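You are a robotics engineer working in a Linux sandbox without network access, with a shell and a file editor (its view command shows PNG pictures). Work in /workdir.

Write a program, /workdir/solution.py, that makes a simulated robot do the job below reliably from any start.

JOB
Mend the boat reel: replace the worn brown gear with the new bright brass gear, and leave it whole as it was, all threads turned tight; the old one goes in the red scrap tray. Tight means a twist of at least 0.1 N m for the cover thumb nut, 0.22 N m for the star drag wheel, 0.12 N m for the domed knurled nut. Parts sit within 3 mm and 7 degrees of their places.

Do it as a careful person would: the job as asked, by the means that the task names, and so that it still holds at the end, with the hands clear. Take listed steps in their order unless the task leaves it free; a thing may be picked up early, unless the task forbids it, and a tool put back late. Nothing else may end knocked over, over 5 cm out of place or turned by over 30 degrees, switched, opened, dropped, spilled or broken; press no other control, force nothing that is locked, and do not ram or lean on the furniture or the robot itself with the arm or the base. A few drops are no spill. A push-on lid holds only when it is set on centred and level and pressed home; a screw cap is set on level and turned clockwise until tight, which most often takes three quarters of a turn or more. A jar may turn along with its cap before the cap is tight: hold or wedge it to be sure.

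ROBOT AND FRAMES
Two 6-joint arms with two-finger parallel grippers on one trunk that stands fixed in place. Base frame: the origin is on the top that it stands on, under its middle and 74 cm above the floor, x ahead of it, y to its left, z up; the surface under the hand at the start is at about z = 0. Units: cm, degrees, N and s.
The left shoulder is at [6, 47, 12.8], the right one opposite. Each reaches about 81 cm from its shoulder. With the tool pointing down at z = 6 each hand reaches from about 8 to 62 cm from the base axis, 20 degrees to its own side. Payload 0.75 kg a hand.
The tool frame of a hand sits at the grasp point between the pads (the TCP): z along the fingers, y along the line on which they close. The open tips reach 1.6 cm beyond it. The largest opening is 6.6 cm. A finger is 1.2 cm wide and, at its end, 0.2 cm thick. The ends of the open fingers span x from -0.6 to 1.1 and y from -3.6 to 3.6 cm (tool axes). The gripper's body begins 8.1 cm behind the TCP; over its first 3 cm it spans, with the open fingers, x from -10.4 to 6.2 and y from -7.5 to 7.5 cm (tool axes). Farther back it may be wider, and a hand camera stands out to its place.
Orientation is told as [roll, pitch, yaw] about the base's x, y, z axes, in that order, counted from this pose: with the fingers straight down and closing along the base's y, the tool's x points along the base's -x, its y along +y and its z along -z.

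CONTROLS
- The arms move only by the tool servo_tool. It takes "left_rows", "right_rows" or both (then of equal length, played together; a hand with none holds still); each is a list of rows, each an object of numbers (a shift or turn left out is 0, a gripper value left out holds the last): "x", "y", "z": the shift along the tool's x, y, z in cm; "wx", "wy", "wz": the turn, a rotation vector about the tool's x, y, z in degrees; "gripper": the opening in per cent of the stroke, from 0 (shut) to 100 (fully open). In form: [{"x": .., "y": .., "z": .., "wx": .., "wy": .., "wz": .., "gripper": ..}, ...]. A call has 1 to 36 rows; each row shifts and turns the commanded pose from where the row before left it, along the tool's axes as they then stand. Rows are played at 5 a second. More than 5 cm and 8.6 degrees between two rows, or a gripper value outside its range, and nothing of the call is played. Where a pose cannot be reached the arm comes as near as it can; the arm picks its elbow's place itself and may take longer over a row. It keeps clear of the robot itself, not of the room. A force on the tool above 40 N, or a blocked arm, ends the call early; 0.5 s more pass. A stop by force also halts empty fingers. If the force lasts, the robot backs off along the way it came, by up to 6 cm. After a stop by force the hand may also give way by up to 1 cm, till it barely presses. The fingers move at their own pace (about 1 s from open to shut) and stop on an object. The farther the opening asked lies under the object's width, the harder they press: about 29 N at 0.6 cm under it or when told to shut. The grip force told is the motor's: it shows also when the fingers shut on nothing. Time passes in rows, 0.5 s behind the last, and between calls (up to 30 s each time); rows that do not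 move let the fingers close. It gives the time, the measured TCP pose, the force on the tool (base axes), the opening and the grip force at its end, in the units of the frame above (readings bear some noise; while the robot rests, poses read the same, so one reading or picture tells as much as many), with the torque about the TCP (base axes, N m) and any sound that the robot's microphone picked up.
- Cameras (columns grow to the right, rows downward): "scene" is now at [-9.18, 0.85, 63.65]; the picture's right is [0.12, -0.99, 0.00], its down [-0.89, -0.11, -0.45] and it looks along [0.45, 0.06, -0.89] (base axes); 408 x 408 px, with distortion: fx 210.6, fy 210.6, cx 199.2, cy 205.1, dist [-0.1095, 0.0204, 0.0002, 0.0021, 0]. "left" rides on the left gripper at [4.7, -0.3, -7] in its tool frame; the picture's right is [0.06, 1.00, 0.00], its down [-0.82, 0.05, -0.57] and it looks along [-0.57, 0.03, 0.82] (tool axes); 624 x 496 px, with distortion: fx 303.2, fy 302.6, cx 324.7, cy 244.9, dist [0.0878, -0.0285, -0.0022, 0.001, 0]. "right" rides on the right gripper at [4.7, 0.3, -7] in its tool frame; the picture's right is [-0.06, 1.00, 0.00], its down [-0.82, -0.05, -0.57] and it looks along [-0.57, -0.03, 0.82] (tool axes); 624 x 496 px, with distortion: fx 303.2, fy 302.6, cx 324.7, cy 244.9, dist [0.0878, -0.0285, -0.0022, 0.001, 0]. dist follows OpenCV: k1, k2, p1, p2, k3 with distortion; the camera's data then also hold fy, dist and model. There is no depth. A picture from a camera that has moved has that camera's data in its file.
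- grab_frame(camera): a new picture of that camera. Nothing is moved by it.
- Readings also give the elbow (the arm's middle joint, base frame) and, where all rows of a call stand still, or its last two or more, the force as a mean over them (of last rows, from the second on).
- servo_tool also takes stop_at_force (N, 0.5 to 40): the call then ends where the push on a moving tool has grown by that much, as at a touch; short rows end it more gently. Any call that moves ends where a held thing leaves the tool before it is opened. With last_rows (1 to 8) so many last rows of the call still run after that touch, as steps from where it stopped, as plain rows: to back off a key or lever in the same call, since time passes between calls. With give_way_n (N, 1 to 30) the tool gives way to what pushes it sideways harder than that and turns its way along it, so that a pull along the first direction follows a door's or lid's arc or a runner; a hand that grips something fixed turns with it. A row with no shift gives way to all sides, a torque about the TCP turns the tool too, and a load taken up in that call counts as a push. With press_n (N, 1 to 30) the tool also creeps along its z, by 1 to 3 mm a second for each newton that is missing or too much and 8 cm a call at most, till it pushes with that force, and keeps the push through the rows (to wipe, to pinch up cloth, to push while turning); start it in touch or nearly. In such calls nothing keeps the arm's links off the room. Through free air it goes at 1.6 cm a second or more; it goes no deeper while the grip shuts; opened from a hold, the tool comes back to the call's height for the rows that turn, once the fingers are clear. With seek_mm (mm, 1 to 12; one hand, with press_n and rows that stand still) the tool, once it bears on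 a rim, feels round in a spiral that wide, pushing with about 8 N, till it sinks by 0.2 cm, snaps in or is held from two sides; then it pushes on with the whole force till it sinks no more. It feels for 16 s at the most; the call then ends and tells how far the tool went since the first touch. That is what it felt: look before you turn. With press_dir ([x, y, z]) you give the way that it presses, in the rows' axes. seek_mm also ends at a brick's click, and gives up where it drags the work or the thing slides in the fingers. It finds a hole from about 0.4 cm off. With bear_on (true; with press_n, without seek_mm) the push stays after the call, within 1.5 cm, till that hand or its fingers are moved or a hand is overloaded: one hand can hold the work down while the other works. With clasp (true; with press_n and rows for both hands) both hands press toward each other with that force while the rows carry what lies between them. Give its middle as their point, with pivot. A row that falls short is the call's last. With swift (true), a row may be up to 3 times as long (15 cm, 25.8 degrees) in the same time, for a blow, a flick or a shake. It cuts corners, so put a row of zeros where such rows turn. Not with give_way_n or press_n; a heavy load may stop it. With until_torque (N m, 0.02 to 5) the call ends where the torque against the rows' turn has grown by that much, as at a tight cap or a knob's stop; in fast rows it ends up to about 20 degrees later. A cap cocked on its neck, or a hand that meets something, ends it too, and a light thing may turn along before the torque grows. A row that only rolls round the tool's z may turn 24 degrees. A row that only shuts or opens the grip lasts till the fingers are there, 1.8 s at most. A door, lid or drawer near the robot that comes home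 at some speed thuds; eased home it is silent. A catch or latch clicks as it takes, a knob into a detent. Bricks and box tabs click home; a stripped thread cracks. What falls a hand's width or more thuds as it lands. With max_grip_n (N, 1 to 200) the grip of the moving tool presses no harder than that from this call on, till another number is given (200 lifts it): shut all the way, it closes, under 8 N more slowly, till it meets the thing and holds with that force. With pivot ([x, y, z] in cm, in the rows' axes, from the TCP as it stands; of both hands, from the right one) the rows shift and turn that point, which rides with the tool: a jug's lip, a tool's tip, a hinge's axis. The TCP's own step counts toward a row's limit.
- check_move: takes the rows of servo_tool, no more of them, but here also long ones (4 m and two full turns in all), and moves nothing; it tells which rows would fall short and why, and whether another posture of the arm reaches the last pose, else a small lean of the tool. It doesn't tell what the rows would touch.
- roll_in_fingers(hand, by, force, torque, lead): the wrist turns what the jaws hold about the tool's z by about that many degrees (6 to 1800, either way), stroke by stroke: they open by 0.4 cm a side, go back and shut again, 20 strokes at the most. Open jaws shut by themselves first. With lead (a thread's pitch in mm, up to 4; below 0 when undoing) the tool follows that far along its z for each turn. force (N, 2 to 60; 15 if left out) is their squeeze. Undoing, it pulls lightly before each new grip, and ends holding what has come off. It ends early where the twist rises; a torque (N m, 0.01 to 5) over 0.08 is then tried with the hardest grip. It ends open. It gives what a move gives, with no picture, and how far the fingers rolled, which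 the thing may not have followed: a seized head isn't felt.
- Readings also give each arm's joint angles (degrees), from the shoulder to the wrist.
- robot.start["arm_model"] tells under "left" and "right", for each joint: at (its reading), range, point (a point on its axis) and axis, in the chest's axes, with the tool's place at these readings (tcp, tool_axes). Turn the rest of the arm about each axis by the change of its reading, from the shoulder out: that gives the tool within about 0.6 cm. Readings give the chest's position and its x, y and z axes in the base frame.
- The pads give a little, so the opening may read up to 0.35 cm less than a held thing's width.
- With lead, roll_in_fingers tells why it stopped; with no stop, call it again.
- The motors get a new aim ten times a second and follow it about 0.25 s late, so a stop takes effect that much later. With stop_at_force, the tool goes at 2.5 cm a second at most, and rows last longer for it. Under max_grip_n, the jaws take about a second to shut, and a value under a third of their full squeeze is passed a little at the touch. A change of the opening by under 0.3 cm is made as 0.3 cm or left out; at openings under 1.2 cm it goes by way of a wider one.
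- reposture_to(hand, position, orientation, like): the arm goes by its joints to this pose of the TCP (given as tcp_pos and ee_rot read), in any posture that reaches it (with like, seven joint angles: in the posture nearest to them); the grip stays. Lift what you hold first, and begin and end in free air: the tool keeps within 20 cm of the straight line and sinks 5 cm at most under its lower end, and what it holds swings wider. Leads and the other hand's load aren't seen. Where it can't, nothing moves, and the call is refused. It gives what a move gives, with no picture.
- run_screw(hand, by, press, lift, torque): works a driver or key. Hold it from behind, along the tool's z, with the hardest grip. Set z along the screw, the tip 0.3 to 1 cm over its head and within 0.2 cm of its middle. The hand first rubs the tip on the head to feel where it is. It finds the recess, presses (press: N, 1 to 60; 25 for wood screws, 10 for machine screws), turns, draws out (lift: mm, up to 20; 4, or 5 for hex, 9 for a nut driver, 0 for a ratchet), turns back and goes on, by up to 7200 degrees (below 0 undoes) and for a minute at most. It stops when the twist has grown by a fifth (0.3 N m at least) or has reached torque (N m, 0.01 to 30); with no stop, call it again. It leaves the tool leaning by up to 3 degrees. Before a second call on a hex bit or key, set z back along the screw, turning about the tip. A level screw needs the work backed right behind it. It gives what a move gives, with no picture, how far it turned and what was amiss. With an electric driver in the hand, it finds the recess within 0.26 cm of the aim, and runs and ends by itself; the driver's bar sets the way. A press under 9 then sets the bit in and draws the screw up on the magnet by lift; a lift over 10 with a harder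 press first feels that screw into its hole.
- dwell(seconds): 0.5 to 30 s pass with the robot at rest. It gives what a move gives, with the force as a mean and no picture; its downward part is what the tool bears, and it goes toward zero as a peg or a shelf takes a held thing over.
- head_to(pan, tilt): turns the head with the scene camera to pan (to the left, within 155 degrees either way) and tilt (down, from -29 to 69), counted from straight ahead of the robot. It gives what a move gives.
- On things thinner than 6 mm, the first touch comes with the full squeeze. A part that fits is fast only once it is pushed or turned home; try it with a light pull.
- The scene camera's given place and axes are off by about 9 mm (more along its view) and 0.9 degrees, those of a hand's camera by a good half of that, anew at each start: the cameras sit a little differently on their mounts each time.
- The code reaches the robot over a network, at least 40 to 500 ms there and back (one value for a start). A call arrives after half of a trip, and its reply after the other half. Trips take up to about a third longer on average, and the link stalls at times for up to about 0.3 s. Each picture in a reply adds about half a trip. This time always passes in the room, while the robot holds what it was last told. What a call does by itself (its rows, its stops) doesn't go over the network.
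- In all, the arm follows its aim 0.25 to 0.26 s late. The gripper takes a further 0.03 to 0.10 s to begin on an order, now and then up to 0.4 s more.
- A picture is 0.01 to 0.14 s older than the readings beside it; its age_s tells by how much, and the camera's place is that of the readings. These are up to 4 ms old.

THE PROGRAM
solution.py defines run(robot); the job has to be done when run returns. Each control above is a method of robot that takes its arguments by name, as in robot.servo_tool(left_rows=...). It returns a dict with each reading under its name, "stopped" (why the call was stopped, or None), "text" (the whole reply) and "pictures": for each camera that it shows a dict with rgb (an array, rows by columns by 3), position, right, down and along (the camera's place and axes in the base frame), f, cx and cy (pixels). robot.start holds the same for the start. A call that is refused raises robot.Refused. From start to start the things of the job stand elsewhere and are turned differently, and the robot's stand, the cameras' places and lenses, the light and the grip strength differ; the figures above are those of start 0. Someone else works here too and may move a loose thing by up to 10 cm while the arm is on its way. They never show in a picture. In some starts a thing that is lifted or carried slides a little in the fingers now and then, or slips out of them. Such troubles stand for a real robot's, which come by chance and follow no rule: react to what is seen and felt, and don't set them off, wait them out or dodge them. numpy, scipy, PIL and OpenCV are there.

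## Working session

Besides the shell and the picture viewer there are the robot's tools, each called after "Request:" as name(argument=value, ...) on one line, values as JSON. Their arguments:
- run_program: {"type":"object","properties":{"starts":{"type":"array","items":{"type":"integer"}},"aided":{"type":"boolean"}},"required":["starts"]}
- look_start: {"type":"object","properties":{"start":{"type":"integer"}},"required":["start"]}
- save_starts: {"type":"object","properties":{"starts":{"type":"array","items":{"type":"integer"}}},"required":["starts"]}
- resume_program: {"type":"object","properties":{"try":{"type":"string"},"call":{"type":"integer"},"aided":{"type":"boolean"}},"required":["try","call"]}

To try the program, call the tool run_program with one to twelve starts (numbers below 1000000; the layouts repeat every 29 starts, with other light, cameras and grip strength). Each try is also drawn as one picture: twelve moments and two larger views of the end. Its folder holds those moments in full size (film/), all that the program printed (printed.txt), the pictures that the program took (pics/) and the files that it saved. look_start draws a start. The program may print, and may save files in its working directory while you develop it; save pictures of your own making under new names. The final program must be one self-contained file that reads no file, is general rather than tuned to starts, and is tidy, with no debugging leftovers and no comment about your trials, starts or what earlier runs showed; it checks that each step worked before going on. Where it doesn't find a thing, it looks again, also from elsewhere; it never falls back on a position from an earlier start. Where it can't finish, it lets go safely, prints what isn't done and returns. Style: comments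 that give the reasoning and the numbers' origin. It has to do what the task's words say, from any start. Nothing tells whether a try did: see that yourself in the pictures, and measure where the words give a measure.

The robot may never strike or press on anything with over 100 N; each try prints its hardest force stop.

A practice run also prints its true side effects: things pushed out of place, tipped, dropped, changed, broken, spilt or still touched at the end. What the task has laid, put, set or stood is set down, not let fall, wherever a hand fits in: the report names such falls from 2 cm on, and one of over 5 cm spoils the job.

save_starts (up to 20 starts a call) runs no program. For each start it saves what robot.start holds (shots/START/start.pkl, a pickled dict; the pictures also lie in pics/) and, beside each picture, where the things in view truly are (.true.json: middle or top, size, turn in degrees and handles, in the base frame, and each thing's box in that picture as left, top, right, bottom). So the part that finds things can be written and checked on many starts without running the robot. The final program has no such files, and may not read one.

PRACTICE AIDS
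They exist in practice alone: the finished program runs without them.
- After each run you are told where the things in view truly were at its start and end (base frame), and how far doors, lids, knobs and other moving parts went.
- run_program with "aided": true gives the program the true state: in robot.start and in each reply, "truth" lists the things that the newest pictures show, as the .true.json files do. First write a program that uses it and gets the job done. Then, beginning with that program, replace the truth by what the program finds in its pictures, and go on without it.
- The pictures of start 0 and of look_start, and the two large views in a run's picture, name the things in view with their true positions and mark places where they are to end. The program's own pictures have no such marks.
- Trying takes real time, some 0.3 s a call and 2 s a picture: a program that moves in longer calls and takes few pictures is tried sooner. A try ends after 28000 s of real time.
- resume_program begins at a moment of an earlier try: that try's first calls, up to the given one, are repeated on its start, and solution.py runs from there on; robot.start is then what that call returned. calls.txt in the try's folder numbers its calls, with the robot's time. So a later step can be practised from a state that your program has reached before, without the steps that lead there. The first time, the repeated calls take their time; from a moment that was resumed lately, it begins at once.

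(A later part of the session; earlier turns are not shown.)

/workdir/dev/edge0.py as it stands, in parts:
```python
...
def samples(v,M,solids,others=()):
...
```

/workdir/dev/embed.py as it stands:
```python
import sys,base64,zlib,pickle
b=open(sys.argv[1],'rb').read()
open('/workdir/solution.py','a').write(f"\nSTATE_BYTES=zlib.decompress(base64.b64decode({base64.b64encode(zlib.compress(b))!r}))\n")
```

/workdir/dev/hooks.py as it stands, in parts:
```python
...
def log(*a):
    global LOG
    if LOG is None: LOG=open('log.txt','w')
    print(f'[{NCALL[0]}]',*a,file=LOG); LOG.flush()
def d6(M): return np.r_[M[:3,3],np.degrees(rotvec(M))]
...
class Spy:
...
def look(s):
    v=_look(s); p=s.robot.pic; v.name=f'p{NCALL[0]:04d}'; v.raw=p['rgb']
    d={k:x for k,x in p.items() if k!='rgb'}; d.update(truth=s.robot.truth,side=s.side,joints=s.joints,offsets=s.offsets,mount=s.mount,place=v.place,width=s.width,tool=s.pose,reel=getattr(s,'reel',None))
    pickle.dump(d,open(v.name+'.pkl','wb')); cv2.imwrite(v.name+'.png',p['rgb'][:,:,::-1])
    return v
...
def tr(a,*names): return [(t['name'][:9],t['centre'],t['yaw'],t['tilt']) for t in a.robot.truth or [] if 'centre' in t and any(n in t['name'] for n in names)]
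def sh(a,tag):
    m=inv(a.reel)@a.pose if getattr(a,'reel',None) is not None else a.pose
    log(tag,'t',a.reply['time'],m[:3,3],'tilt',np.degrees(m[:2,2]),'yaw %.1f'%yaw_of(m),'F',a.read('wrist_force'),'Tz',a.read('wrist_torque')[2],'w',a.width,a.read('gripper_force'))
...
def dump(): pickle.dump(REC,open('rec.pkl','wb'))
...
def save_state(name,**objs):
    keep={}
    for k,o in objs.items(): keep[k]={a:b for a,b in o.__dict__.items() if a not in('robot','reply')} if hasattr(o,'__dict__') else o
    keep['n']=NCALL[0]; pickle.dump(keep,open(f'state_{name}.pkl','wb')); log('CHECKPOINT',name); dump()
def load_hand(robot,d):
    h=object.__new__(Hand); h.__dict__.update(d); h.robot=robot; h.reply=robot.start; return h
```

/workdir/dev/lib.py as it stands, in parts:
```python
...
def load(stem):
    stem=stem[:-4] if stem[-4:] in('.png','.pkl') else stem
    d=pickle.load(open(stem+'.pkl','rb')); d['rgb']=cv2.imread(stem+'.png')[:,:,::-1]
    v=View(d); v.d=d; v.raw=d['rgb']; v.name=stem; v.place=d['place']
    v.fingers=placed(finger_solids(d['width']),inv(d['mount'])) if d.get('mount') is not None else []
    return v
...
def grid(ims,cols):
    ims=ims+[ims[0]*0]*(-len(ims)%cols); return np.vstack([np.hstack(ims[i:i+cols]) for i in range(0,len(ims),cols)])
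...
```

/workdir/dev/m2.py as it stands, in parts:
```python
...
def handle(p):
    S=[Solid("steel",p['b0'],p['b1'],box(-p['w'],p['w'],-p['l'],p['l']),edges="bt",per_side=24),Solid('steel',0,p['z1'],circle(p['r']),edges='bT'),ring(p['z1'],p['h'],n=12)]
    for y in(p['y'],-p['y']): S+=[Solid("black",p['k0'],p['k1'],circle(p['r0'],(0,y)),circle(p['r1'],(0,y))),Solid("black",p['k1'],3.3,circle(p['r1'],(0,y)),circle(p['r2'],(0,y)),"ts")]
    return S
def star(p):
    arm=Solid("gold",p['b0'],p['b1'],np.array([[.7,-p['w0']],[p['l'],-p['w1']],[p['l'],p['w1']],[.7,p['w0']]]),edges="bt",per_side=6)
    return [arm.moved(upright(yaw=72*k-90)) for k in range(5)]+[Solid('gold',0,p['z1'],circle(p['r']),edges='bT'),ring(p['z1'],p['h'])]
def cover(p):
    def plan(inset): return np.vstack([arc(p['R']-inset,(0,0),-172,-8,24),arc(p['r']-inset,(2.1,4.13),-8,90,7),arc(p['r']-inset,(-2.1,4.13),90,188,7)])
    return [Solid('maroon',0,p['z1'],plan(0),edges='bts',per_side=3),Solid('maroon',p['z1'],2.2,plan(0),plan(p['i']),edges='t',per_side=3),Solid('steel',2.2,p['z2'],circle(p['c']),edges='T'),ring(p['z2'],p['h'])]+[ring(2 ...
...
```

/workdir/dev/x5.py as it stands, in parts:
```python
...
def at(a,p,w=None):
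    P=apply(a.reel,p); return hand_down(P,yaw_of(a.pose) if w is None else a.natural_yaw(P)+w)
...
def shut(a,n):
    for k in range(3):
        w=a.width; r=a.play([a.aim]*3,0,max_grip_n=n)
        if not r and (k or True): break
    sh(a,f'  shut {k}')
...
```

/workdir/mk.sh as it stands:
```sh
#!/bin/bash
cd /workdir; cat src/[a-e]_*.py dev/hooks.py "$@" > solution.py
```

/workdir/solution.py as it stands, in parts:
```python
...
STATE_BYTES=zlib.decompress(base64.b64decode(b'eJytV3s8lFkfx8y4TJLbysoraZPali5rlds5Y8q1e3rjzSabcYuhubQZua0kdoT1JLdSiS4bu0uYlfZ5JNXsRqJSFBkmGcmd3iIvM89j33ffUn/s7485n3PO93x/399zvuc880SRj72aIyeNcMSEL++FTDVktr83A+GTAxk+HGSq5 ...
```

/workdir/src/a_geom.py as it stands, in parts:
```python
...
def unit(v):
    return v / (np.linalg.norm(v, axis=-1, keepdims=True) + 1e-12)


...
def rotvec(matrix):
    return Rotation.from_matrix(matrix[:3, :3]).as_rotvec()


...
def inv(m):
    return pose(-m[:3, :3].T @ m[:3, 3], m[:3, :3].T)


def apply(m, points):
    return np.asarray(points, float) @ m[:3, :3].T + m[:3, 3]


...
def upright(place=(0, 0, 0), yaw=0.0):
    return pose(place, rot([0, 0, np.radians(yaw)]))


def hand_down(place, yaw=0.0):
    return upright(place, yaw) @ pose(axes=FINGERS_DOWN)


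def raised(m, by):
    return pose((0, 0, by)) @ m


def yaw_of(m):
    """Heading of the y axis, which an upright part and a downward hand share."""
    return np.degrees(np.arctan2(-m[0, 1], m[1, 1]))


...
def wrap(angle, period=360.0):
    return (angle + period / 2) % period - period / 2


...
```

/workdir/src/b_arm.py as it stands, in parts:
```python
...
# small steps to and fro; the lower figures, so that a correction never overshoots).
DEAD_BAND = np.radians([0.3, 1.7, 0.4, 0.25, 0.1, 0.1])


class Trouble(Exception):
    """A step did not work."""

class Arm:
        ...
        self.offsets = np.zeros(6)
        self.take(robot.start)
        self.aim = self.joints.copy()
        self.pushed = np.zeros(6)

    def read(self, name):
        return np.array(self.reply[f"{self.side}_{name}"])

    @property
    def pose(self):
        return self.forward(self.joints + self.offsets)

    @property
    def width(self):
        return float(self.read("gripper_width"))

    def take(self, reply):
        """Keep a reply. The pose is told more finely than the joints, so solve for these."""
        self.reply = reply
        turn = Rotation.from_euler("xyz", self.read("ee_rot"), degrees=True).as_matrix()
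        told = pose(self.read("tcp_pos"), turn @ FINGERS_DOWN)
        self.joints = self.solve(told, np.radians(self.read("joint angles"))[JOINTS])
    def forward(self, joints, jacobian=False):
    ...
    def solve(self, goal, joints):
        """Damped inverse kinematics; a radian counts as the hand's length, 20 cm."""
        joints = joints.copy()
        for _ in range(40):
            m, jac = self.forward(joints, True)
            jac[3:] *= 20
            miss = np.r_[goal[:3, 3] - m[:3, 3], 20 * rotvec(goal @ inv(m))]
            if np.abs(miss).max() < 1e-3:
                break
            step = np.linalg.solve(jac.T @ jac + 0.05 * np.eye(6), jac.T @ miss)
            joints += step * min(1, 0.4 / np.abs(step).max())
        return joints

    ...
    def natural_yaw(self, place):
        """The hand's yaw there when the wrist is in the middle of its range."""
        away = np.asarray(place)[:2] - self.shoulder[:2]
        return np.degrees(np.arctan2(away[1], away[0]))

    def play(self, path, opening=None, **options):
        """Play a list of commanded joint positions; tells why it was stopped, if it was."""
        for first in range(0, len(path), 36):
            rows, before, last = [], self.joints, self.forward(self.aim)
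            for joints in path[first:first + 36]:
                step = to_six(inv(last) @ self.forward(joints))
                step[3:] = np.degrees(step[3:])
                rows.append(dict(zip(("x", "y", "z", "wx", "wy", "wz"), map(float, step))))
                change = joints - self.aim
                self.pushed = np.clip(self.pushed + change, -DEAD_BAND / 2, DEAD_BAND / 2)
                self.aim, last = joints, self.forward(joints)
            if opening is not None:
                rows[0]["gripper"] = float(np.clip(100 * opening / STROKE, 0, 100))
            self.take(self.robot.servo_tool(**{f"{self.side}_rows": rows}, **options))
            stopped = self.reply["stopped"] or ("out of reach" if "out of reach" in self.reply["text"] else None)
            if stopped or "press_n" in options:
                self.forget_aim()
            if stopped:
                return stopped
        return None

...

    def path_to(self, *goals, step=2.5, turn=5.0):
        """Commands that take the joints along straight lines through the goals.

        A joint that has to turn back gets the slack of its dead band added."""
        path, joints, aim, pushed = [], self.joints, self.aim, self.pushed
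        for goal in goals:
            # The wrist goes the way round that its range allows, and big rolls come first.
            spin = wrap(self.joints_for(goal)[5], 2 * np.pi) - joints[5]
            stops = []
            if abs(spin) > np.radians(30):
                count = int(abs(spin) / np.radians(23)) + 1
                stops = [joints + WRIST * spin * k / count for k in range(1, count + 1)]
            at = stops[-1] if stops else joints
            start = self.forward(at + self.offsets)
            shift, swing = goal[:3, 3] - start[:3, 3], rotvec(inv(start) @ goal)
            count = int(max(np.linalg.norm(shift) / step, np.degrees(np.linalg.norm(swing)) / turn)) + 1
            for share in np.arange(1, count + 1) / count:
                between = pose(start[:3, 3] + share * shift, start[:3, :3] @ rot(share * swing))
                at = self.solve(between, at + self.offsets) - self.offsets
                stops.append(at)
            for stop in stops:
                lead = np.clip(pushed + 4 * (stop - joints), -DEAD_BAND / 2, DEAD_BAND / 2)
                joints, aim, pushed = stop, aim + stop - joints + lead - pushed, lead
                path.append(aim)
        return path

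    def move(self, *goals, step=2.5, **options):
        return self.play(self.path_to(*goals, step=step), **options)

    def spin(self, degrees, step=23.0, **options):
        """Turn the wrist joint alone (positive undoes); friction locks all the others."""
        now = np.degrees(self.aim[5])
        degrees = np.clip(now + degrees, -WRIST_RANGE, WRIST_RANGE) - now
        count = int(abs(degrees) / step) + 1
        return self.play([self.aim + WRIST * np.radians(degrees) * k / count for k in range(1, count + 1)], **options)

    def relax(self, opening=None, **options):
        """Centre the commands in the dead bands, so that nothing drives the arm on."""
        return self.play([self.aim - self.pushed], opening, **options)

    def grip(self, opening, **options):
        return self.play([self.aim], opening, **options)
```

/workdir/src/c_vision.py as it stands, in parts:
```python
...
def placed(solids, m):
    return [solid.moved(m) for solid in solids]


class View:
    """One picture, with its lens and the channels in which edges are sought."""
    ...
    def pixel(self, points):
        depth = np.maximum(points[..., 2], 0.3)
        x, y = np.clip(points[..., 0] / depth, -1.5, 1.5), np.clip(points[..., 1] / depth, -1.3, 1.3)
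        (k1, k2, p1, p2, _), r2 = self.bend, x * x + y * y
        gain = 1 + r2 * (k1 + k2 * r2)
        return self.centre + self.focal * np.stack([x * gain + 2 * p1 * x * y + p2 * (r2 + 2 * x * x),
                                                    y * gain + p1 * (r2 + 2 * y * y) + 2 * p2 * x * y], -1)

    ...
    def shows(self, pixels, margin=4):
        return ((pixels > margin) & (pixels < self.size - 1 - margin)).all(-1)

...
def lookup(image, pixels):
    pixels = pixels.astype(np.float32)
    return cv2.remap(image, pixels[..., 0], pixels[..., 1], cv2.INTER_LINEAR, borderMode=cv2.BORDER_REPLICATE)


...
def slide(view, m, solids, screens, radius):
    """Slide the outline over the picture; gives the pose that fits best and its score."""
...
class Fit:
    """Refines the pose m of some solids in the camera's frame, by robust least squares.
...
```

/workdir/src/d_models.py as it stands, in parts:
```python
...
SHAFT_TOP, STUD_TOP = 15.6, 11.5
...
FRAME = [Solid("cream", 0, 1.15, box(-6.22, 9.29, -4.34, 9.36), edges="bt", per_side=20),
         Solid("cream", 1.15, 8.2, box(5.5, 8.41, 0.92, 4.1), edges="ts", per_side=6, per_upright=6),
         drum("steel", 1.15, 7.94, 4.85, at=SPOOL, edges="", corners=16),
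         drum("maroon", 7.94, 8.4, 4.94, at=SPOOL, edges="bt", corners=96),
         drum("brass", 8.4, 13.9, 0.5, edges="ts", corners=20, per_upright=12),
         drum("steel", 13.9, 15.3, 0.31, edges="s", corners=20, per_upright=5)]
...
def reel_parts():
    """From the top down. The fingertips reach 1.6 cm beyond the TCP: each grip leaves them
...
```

View /workdir/m.png

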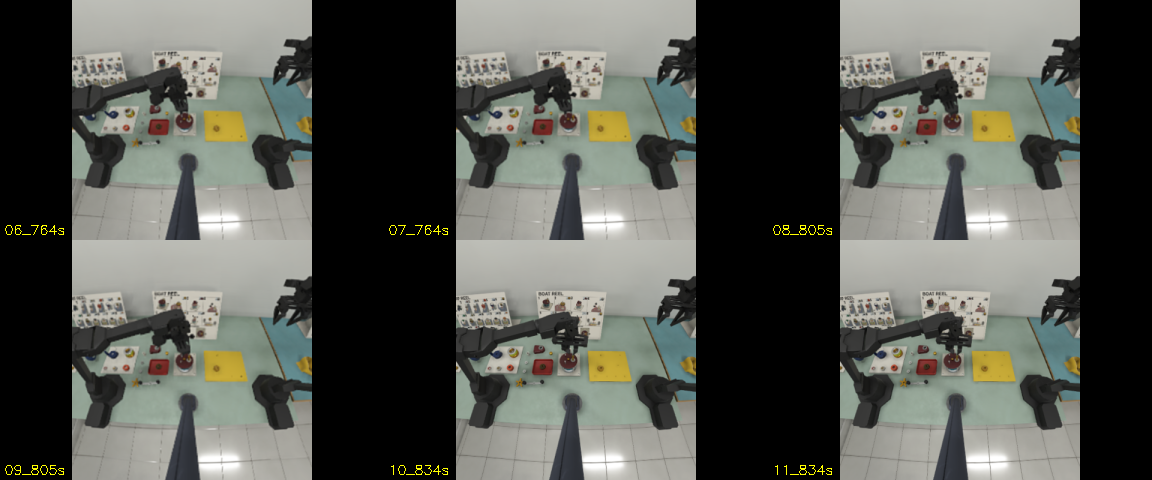

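```bash
cd /workdir && python3 - <<'E'
s=open('src/b_arm.py').read()
s=s.replace('''DEAD_BAND = np.radians([0.3, 1.7, 0.4, 0.25, 0.1, 0.1])
''','''DEAD_BAND = np.radians([0.3, 1.7, 0.4, 0.25, 0.1, 0.1])
HAND = 20.0                     # from the wrist to the TCP
REACH = 59.0                    # from the shoulder to the wrist; stretched out it is 60.6
TRAVEL = 20.0                   # at this height of the TCP every held part clears the reel
''')
s=s.replace('''"""Damped inverse kinematics; a radian counts as the hand's length, 20 cm."""''','''"""Damped inverse kinematics; a radian counts as the hand's length."""''').replace("jac[3:] *= 20","jac[3:] *= HAND").replace("20 * rotvec(goal @ inv(m))","HAND * rotvec(goal @ inv(m))")
s=s.replace('''    @property
    def width(self):''','''    @property
    def wrist(self):
        return np.degrees(self.joints[5])

    @property
    def width(self):''')
s=s.replace('''    def play(self, path''','''    def wrist_at(self, goal):
        return wrap(yaw_of(goal) - self.natural_yaw(goal[:3, 3]))

    def down_at(self, place, wrist):
        return hand_down(place, self.natural_yaw(place) + wrist)

    def within_reach(self, goal):
        """The pose drawn in level toward the shoulder, as far as that is needed."""
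        away = apply(goal, (0, 0, -HAND)) - self.shoulder
        excess = np.linalg.norm(away[:2]) - np.sqrt(REACH ** 2 - away[2] ** 2)
        return pose(-max(excess, 0) * unit(away * [1, 1, 0])) @ goal

    def reaches(self, goal):
        return np.allclose(self.within_reach(goal), goal)

    def play(self, path''')
s=s.replace("def path_to(self, *goals, step=2.5, turn=5.0):","def path_to(self, *goals, step=2.5, turn=5.0, roll=23.0):").replace("np.radians(23)) + 1","np.radians(roll)) + 1")
s=s.replace('''    def move(self, *goals, step=2.5, **options):
        return self.play(self.path_to(*goals, step=step), **options)
''','''    def move(self, *goals, **pace):
        return self.play(self.path_to(*map(self.within_reach, goals), **pace))

    def way_up(self, start):
        """Poses from there up to the travel height; the hand comes level on the way."""
        heights = np.r_[np.arange(start[2, 3] + 5, TRAVEL - 1, 5), max(TRAVEL, start[2, 3])]
        return [self.within_reach(hand_down([*start[:2, 3], z], yaw_of(start))) for z in heights]

    def travel(self, goal, roll=23.0):
        """Up, across and down. The wrist rolls at the end that is farther from the head's post."""
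        up, down = self.way_up(self.pose), self.way_up(goal)[::-1]
        if np.linalg.norm(up[-1][:2, 3]) < np.linalg.norm(down[0][:2, 3]):
            up.append(self.down_at(down[0][:3, 3], np.clip(self.wrist, -160, 160)))
        stopped = self.move(*up, *down, goal, roll=roll)
        if stopped:
            raise Trouble(f"the {self.side} arm was stopped on its way ({stopped})")

    def nudge(self, goal):
        """A small step with the shoulder, whose friction is by far the worst, left at rest.

        The hand may lean a degree for it. Each step scatters by half a millimetre, so only
        a part of the sideways error is corrected."""
        m, jac = self.forward(self.joints + self.offsets, True)
        miss = np.r_[goal[:3, 3] - m[:3, 3], rotvec(goal @ inv(m))]
        if np.linalg.norm(miss[3:5]) > np.radians(1.3) or abs(miss[5]) > 0.1 or np.linalg.norm(miss[:3]) > 1:
            return self.move(goal)
        weight = np.array([1, 1, 1, 2, 2, HAND])
        jac[:, 1] = 0
        step = np.linalg.lstsq(jac * weight[:, None], miss * weight * [0.6, 0.6, 1, 0.6, 0.6, 0.6], rcond=None)[0]
        lead = np.clip(self.pushed + 4 * step, -DEAD_BAND / 2, DEAD_BAND / 2) * [1, 0, 1, 1, 1, 1]
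        stopped = self.play([self.aim + step + lead - self.pushed])
        if not stopped:
            self.pushed = lead
        return stopped

    def settle(self, goal, sideways=0.07, upward=0.12):
        for _ in range(8):
            miss = goal[:3, 3] - self.pose[:3, 3]
            if np.linalg.norm(miss[:2]) < sideways and abs(miss[2]) < upward:
                return True
            if self.nudge(goal):
                break
        return False

    def creep(self, goal, step=0.3, play=0.0):
        """Go along the tool's axis to the goal in small steps; False if something is in the way.

        Friction alone holds the hand back by up to 0.5 cm; 0.75 cm is a push of about 10 N.
        Sideways errors within `play` are left, so as not to fight a pin that guides the part."""
        def place():
            return apply(inv(goal), self.pose[:3, 3])
        way, lag, free = -np.sign(place()[2]), 0.0, self.aim
        while -way * place()[2] > 0.06:
            before = place()
            asked = np.clip(abs(before[2]), 0.12, 0.2 if lag > 0.25 else step)
            kept = before[:2] * min(1, play / (np.linalg.norm(before[:2]) + 1e-9))
            if self.nudge(goal @ pose([*kept, before[2] + way * asked])):
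                return False
            gone = way * (place()[2] - before[2])
            lag = 0.0 if gone > 0.6 * asked else lag + asked - gone
            if lag == 0:
                free = self.aim
            if lag > 0.75:
                self.play([free])
                return False
        return True
''')
s=s.replace('''    def relax(self, opening=None, **options):
        """Centre the commands in the dead bands, so that nothing drives the arm on."""
        return self.play([self.aim - self.pushed], opening, **options)

    def grip(self, opening, **options):
        return self.play([self.aim], opening, **options)
''','''    def relax(self):
        """Centre the commands in the dead bands, so that nothing drives the arm on."""
        if np.abs(self.pushed[:5]).max() > 1e-6:
            self.play([self.aim - self.pushed])

    def grip(self, opening, **options):
        return self.play([self.aim], opening, **options)
''')
open('src/b_arm.py','w').write(s)
E
cat > dev/x8.py <<'E'
def reel_solids(parts): return FRAME+[s for p in parts if p.on_reel is not None for s in placed(p.solids,p.on_reel)]
def see(a,parts,held=None,R=10):
    v=a.look(); scr=list(v.fingers)
    if held:
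        e=inv(a.mount)@held.in_hand
        f=Fit(v,e,held.solids,v.fingers,e,np.array([.2,.2,.15,2,2,2])); held.in_hand=a.mount@f.m
        log('inhand',v.name,round(f.quality,2),d6(inv(e)@f.m)); scr+=placed(held.solids,f.m)
    S=reel_solids(parts); m0=inv(v.place)@a.reel
    f=Fit(v,slide(v,m0,S,scr,R)[0],S,scr,m0,np.array([.2,.2,.2,.5,.5,.5]))
    log('reel',v.name,round(f.quality,2),d6(inv(m0@pose([0,0,14]))@f.m@pose([0,0,14]))); a.reel=v.place@f.m
def seepart(a,p,R):
    v=a.look(); m0=inv(v.place)@p.on_bench; m,sc=slide(v,m0,p.solids,v.fingers,R)
    f=Fit(v,m,p.solids,v.fingers,m0,np.array([1,1,.15,1,1,10 if p.period else .01])); p.on_bench=v.place@f.m
    log('part',p.name,v.name,round(sc,2),round(f.quality,2),d6(p.on_bench))
def level(G): return hand_down(G[:3,3],yaw_of(G))
def pick(a,p,wrist=0):
    k=min(range(len(p.grips)),key=lambda k:abs(a.wrist_at(p.on_bench@p.grips[k])-wrist))
    G=lambda: level(p.on_bench@p.grips[k])
    a.grip(6.6); a.travel(raised(G(),6)); seepart(a,p,40); a.move(raised(G(),3.6)); seepart(a,p,12); a.grip(p.opening)
    a.move(raised(G(),1.8)); a.creep(G(),.5); a.settle(G(),.1); a.relax(); shut(a,200 if p.width<2.5 and not p.period else 20); p.in_hand=inv(a.pose)@p.on_bench; p.in_hand[1,3]=0
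    a.move(raised(a.pose,1),step=.5)
def insert(a,p,parts,key,wrist=0,offs=[]):
    def G(z):
        if p.period: yaw=min(np.arange(0,360,p.period),key=lambda y:abs(a.wrist_at(a.reel@upright(yaw=y)@inv(p.in_hand))-wrist))
        else: yaw=a.natural_yaw(a.reel[:3,3])+wrist-yaw_of(a.reel@inv(p.in_hand))
        return a.reel@upright([*(p.seat[:2,3]),z],yaw)@inv(p.in_hand)
    now=lambda: (inv(a.reel)@a.pose@p.in_hand)[:3,3]-p.seat[:3,3]
    a.travel(G(max(16.5,p.pin_top+2)),roll=12); a.move(G(p.pin_top+2)); a.move(G(p.pin_top+1)); see(a,parts,p)
    for off in offs+[(0,0)]:
        H=lambda z: pose([*off,0])@G(z)
        a.creep(H(p.pin_top+.3)); a.settle(H(p.pin_top+.25),.05,.2); log('over',off,now())
        r=a.creep(H(max(p.pin_top-.6,p.seat[2,3]+p.thread-.1)),.2); log('on',r,now(),a.read('wrist_force'))
        if any(off): a.look(); log(tr(a,key)[:1]); a.creep(G(p.pin_top+.6))
    r=a.creep(G(p.seat[2,3]+p.thread),.35,.08); log('home',r,now(),a.read('wrist_force')); a.relax(); a.look(); log(tr(a,key)); p.on_reel=p.seat
def let_go(a,p,key):
    a.grip(p.opening); a.move(raised(a.pose,1),step=.5); a.move(*a.way_up(a.pose)); a.look(); log(tr(a,key))
def screw(a,p,key,ts):
    c=p.seat[:3,3]+[0,0,p.grips[0][2,3]]
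    for k in range(9):
        a.grip(p.opening); a.spin(160-a.wrist); a.settle(at(a,c+[0,0,max(0,.55-.09*k)]),.08,.15); a.relax(); a.grip(0,max_grip_n=200)
        r=a.spin(-320,until_torque=.08); sh(a,f'spun {k}'); a.look(); log(tr(a,key,'handle'))
        if r: break
    for t in ts:
        a.grip(p.opening); a.spin(60); a.settle(at(a,c)); a.relax(); a.grip(0); r=a.spin(-50,step=2,until_torque=t); sh(a,f'tight {t}'); a.look(); log(tr(a,key,'handle'))
    let_go(a,p,key)
def run(robot):
    robot=Spy(robot); S=pickle.loads(STATE_BYTES); NCALL[0]=S['n']; a=load_hand(robot,S['a'])
    parts=reel_parts(); dome,handle,star,sleeve,n0,n1,cover,old,new=parts
    for p,x in zip(parts,[(31.4,14.1,0),(11.2,22.1,0),(11.4,30.8,0),(30.6,29,0),(24.3,29.1,0),(18.3,29.1,0),(34.3,20.8,0),(21.2,18.1,.4),(20.4,-16.9,.8)]): p.on_reel=None; p.on_bench=pose(x)
    cover.pin_top=STUD_TOP; star.on_bench=upright([11.3,30.6,0],162); handle.on_bench=upright([11.2,22.1,0],4)
    for p,key in [(old,'worn'),(cover,'case'),(sleeve,'sleeve')]:
        pick(a,p); insert(a,p,parts,key); let_go(a,p,key)
    p=n0; pick(a,p); insert(a,p,parts,'thumb',160,[(.1,0),(-.15,0),(0,.2)]); screw(a,p,'thumb',[.1,.15,.2,.25]); dump()
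    p=star; pick(a,p); insert(a,p,parts,'star',0); save_state('staron',a=a)
    yaw=0
    for k in range(8):
        a.grip(4.8); a.creep(raised(level(a.pose),1.4),.5)
        z=12.7+max(0,.35-.08*k)
        G=max([a.reel@upright([0,0,z],yaw)@g for g in p.grips],key=lambda g:a.wrist_at(g) if a.wrist_at(g)<165 else 0)
        a.move(raised(G,1.5)); a.settle(raised(G,1.3),.1,.3); r=a.creep(G,.4); C=level(G@pose([-.5,0,0])); a.settle(C); a.relax(); sh(a,f'in {r}'); y0=yaw_of(a.pose)
        r=a.spin(-288,step=15,until_torque=.08); sh(a,f'spun {k}'); a.look(); log(tr(a,'star')); yaw+=yaw_of(a.pose)-y0+4; log('yaw guess',wrap(yaw-90,72),wrap(tr(a,'star')[0][2],72)); yaw=tr(a,'star')[0][2]+90
        if r: break
    a.settle(level(a.pose@pose([.5,0,0])),.1); a.relax(); shut(a,20)
    for t in [.2,.3,.4,.5]:
        a.spin(6); sh(a,'eased'); r=a.spin(-50,step=2,until_torque=t); sh(a,f'tight {t}'); a.look(); log(tr(a,'star')); a.grip(4.4); shut(a,20)
    let_go(a,p,'star'); p.on_reel=upright([0,0,12.7],tr(a,'star')[0][2]+90)
    p=handle; pick(a,p); insert(a,p,parts,'handle'); let_go(a,p,'handle')
    p=dome; pick(a,p); insert(a,p,parts,'dome',160,[(.1,0),(0,.2)]); screw(a,p,'dome',[.1,.15,.2,.25]); dump()
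E
./mk.sh dev/x0.py dev/x5.py dev/x8.py; python3 dev/embed.py runs/023_start3/state_old.pkl
```

```text
(no output)
```

Request:
resume_program(try="023_start3", call=537, aided=true)

```text
start 3: the program crashed; ended at 677 s after 19 calls; force stops 0; side effects: none; picture: runs/028_start3/film.png
truly, at the start (base frame, cm): bright brass gear middle [20.4, -16.9, 1.6], turned -31.0 degrees; gear case cover middle [22.0, 1.0, 9.9], turned -90.0 degrees; twin knob handle middle [22.0, -0.3, 15.6], turned -90.0 degrees; cover thumb nut middle [24.1, 3.8, 11.3], turned -90.0 degrees; cover thumb nut middle [19.9, 3.8, 11.3], turned -90.0 degrees; star drag wheel middle [22.0, -0.5, 13.2], turned -90.0 degrees; domed knurled nut middle [22.0, -0.3, 15.3], turned -90.0 degrees; red scrap tray top [21.3, 18.0, 0.4], turned -90.0 degrees; red scrap tray middle [21.3, 18.0, 1.1], turned -90.0 degrees; yellow parts board middle [22.9, -22.3, 0.9], turned -91.0 degrees; surf reel spool middle [30.8, 38.8, 3.0], turned -90.0 degrees; leaflet middle [53.4, 1.3, 13.3], turned -92.0 degrees; clutch hood middle [20.3, 38.5, 1.7], turned -90.0 degrees; white parts board middle [27.2, 45.0, 0.8], turned -90.0 degrees; roller clutch middle [19.8, 46.2, 1.6], turned -90.0 degrees; surf reel rotor middle [30.6, 50.5, 3.7], turned -90.0 degrees
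truly, at the end (base frame, cm): bright brass gear middle [20.4, -16.9, 1.6], turned -31.0 degrees; gear case cover middle [34.3, 22.1, 1.5], turned -88.0 degrees; twin knob handle middle [11.2, 22.1, 1.7], turned -86.0 degrees; cover thumb nut middle [24.3, 29.1, 0.7], turned -150.0 degrees; cover thumb nut middle [18.3, 29.1, 0.7], turned -159.0 degrees; star drag wheel middle [11.4, 30.8, 0.5], turned 72.0 degrees; domed knurled nut middle [31.4, 14.1, 0.8], turned -156.0 degrees; worn brown gear middle [21.4, 18.6, 1.2], turned -93.0 degrees; red scrap tray top [21.3, 18.0, 0.4], turned -90.0 degrees; red scrap tray middle [21.3, 18.0, 1.1], turned -90.0 degrees; clutch hood middle [20.3, 38.5, 1.7], turned -90.0 degrees; surf reel spool middle [30.8, 38.8, 3.0], turned -90.0 degrees; white parts board middle [27.2, 45.0, 0.8], turned -90.0 degrees; roller clutch middle [19.8, 46.2, 1.6], turned -90.0 degrees; surf reel rotor middle [30.6, 50.5, 3.7], turned -90.0 degrees; pinion bearing middle [19.8, 52.8, 1.6], turned -90.0 degrees
Traceback (most recent call last):
  File "solution.py", line 896, in run
    pick(a,p); insert(a,p,parts,key); let_go(a,p,key)
               ~~~~~~^^^^^^^^^^^^^^^
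  File "solution.py", line 872, in insert
    a.travel(G(max(16.5,p.pin_top+2)),roll=12); a.move(G(p.pin_top+2)); a.move(G(p.pin_top+1)); see(a,parts,p)
    ~~~~~~~~^^^^^^^^^^^^^^^^^^^^^^^^^^^^^^^^^^
  File "solution.py", line 256, in travel
    raise Trouble(f"the {self.side} arm was stopped on its way ({stopped})")
<run_path>.Trouble: the left arm was stopped on its way (stopped in row 6 (left hand): the held thing left the tool; the commanded pose is now the measured one)
```

```bash
cd /workdir && grep -v -e ' part ' -e ' reel ' -e lifted  runs/028_start3/log.txt | sed "s/, ('cover thu', \[18.3[^)]*)//; s/('twin knob', \[11[^)]*), //; s/; the commanded.*//; s/(left hand)//" | cut -c1-130 | head -150
```

```text
[554]   shut 0 t 673.2 [-0.5  18.62  2.22] tilt [ 0.08 -0.17] yaw -59.0 F [-0.6  1.6  0.9] Tz 0.06 w 3.67 18.6
[556]    >> servo_tool {} stopped in row 6 : the held thing left the tool
```

```bash
cd /workdir && cat > dev/s1.py <<'E'
exec(open('/workdir/dev/lib.py').read())
import json
def scene(s,cam='scene'):
    d=pickle.load(open(f'shots/{s}/start.pkl','rb')); v=View(d['pictures'][cam]); v.place=v.told; v.fingers=[]; v.raw=d['pictures'][cam]['rgb']; v.name=str(s)
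    th={}
    for c in ['scene','left','right']:
        for t in json.load(open(f'shots/{s}/pics/000_{c}.true.json'))['things']:
            if 'centre' in t: th[t['name']]=t
    v.th=th; return v
def col(v,P):
    uv=v.pixel(apply(inv(v.place),np.atleast_2d(P)))[None]
    return np.array([np.median(lookup(x,uv)) for x in (v.redness,v.yellowness,v.rgb.max(2)/255)])
if __name__=='__main__':
    T={}
    for s in range(31):
        v=scene(s); c=np.array(v.th['domed knurled nut']['centre'])*[1,1,0]
        g=np.array(v.th['bright brass gear']['centre']); uv=v.pixel(apply(inv(v.place),g)).astype(int); w=(slice(uv[1]-7,uv[1]+8),slice(uv[0]-7,uv[0]+8)); k=v.redness[w]>np.percentile(v.redness[w],70)
        T.setdefault('gear',[]).append([np.median(x[w][k]) for x in (v.redness,v.yellowness,v.rgb.max(2)/255)])
        for n,P in dict(bench=[[8,20,0],[5,25,0],[10,-5,0]],tray=c+[-.7,18.3,.4],board=v.th['yellow parts board']['centre'],cover=c+[-2,2,10],white=c+[1,42,.8]).items(): T.setdefault(n,[]).append(col(v,P))
    for n,x in T.items(): print(n,*np.percentile(x,[0,10,50,90,100],0).T)
E
python3 dev/s1.py; cat > dev/s2.py <<'E'
exec(open('/workdir/dev/lib.py').read())
P={p.name:p for p in reel_parts()}
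K={'domed':('domed nut',.78,0),'thumb':('far thumb nut',.7,0),'sleeve':('spacer sleeve',1.2,0),'handle':('handle',1.65,0),'star':('star drag wheel',.5,-.2),'case':('cover',1.5,1.3),'worn':('worn gear',.75,0),'bright':('new gear',.75,0)}
T={}
for fn in sorted(glob.glob('runs/023_start3/p0*.pkl'))[7:]:
    v=load(fn)
    for t in v.d['truth']:
        for k,(n,h,o) in K.items():
            if k in t['name'] and t['centre'][2]<3 and 'box' in t:
                m=inv(v.place)@upright(np.array(t['centre'])-[0,0,h],t['yaw']+90)@pose([0,-o,0])
                if not v.shows(v.pixel(m[:3,3]),40): continue
                m,sc=slide(v,m,P[n].solids,v.fingers,10)
                if sc<.4: continue
                S=P[n].solids[-1 if k=='handle' else 0]; X=S.samples[:,:3]; X=(X+X.mean(0))/2 if k not in('worn','bright') else .85*X+.15*X.mean(0)
                uv=v.pixel(apply(m,X))[None]; T.setdefault(n,[]).append([np.median(lookup(x,uv)) for x in (v.redness,v.yellowness,v.rgb.max(2)/255)]+[sc,np.linalg.norm(m[:3,3])])
                if k=='bright': print(v.name,v.pixel(m[:3,3]),end=' ')
print()
for n,x in T.items(): print(n,len(x),*np.percentile(x,[5,50,95],0).T)
E
python3 dev/s2.py
```

```text
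gear [0.06 0.08 0.11 0.14 0.16] [0.33 0.34 0.41 0.47 0.49] [0.44 0.46 0.56 0.76 0.85]
bench [-0.09 -0.06 -0.05 -0.03 -0.02] [0.03 0.03 0.05 0.06 0.07] [0.59 0.61 0.66 0.72 0.81]
tray [0.4  0.43 0.44 0.46 0.47] [0.02 0.03 0.05 0.06 0.08] [0.51 0.54 0.6  0.67 0.72]
board [0.04 0.06 0.07 0.09 0.15] [0.45 0.46 0.48 0.5  0.5 ] [0.55 0.63 0.72 0.84 0.86]
cover [0.16 0.22 0.28 0.39 0.4 ] [-0.03 -0.03 -0.    0.02  0.03] [0.15 0.2  0.25 0.29 0.35]
white [-0.01  0.01  0.05  0.35  0.39] [0.02 0.03 0.05 0.14 0.18] [0.35 0.37 0.7  0.83 0.94]
```

```bash
cd /workdir && sed -i "s/ and 'box' in t//; s/if k=='bright': print.*/pass/" dev/s2.py && python3 dev/s2.py; cat > dev/s3.py <<'E'
__name__='x'; exec(open('/workdir/dev/s1.py').read())
ims=[]
for s in range(29):
    v=scene(s); g=np.array(v.th['bright brass gear']['centre']); uv=v.pixel(apply(inv(v.place),g)).astype(int)
    ims.append(cv2.resize(v.raw[uv[1]-20:uv[1]+20,uv[0]-20:uv[0]+20,::-1],(120,120),interpolation=cv2.INTER_CUBIC))
for s in range(29):
  for c in('left','right'):
    v=scene(s,c); g=np.array(v.th['bright brass gear']['centre']); uv=v.pixel(apply(inv(v.place),g)).astype(int)
    if v.shows(uv,45) and len(ims)<50: ims.append(cv2.resize(v.raw[uv[1]-40:uv[1]+40,uv[0]-40:uv[0]+40,::-1],(120,120),interpolation=cv2.INTER_CUBIC))
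cv2.imwrite('m.png',grid(ims,10))
E
python3 dev/s3.py
```

```text
domed nut 41 [-0.01  0.09  0.14] [0.04 0.42 0.54] [0.19 0.61 0.69] [0.42 0.78 0.8 ] [14.33 30.01 34.42]
new gear 17 [0.1  0.12 0.13] [0.36 0.43 0.46] [0.37 0.46 0.5 ] [0.44 0.62 0.7 ] [27.7  30.54 35.21]
handle 35 [-0.01 -0.    0.  ] [-0.    0.    0.03] [0.12 0.16 0.19] [0.57 0.63 0.68] [13.11 35.12 38.28]
star drag wheel 7 [0.12 0.13 0.15] [0.44 0.47 0.57] [0.29 0.34 0.44] [0.59 0.61 0.75] [11.05 40.91 42.53]
spacer sleeve 9 [-0.01 -0.01 -0.  ] [0.04 0.04 0.05] [0.36 0.48 0.53] [0.48 0.66 0.7 ] [12.15 39.62 44.29]
far thumb nut 26 [-0.03 -0.02 -0.01] [0.02 0.02 0.04] [0.38 0.48 0.58] [0.49 0.55 0.6 ] [11.02 37.5  42.88]
cover 12 [0.01 0.2  0.27] [-0.    0.01  0.02] [0.15 0.21 0.35] [0.8  0.87 0.92] [11.42 35.27 39.57]
worn gear 9 [0.09 0.09 0.1 ] [0.2  0.21 0.23] [0.17 0.25 0.27] [0.69 0.86 0.88] [10.76 29.68 33.23]
```

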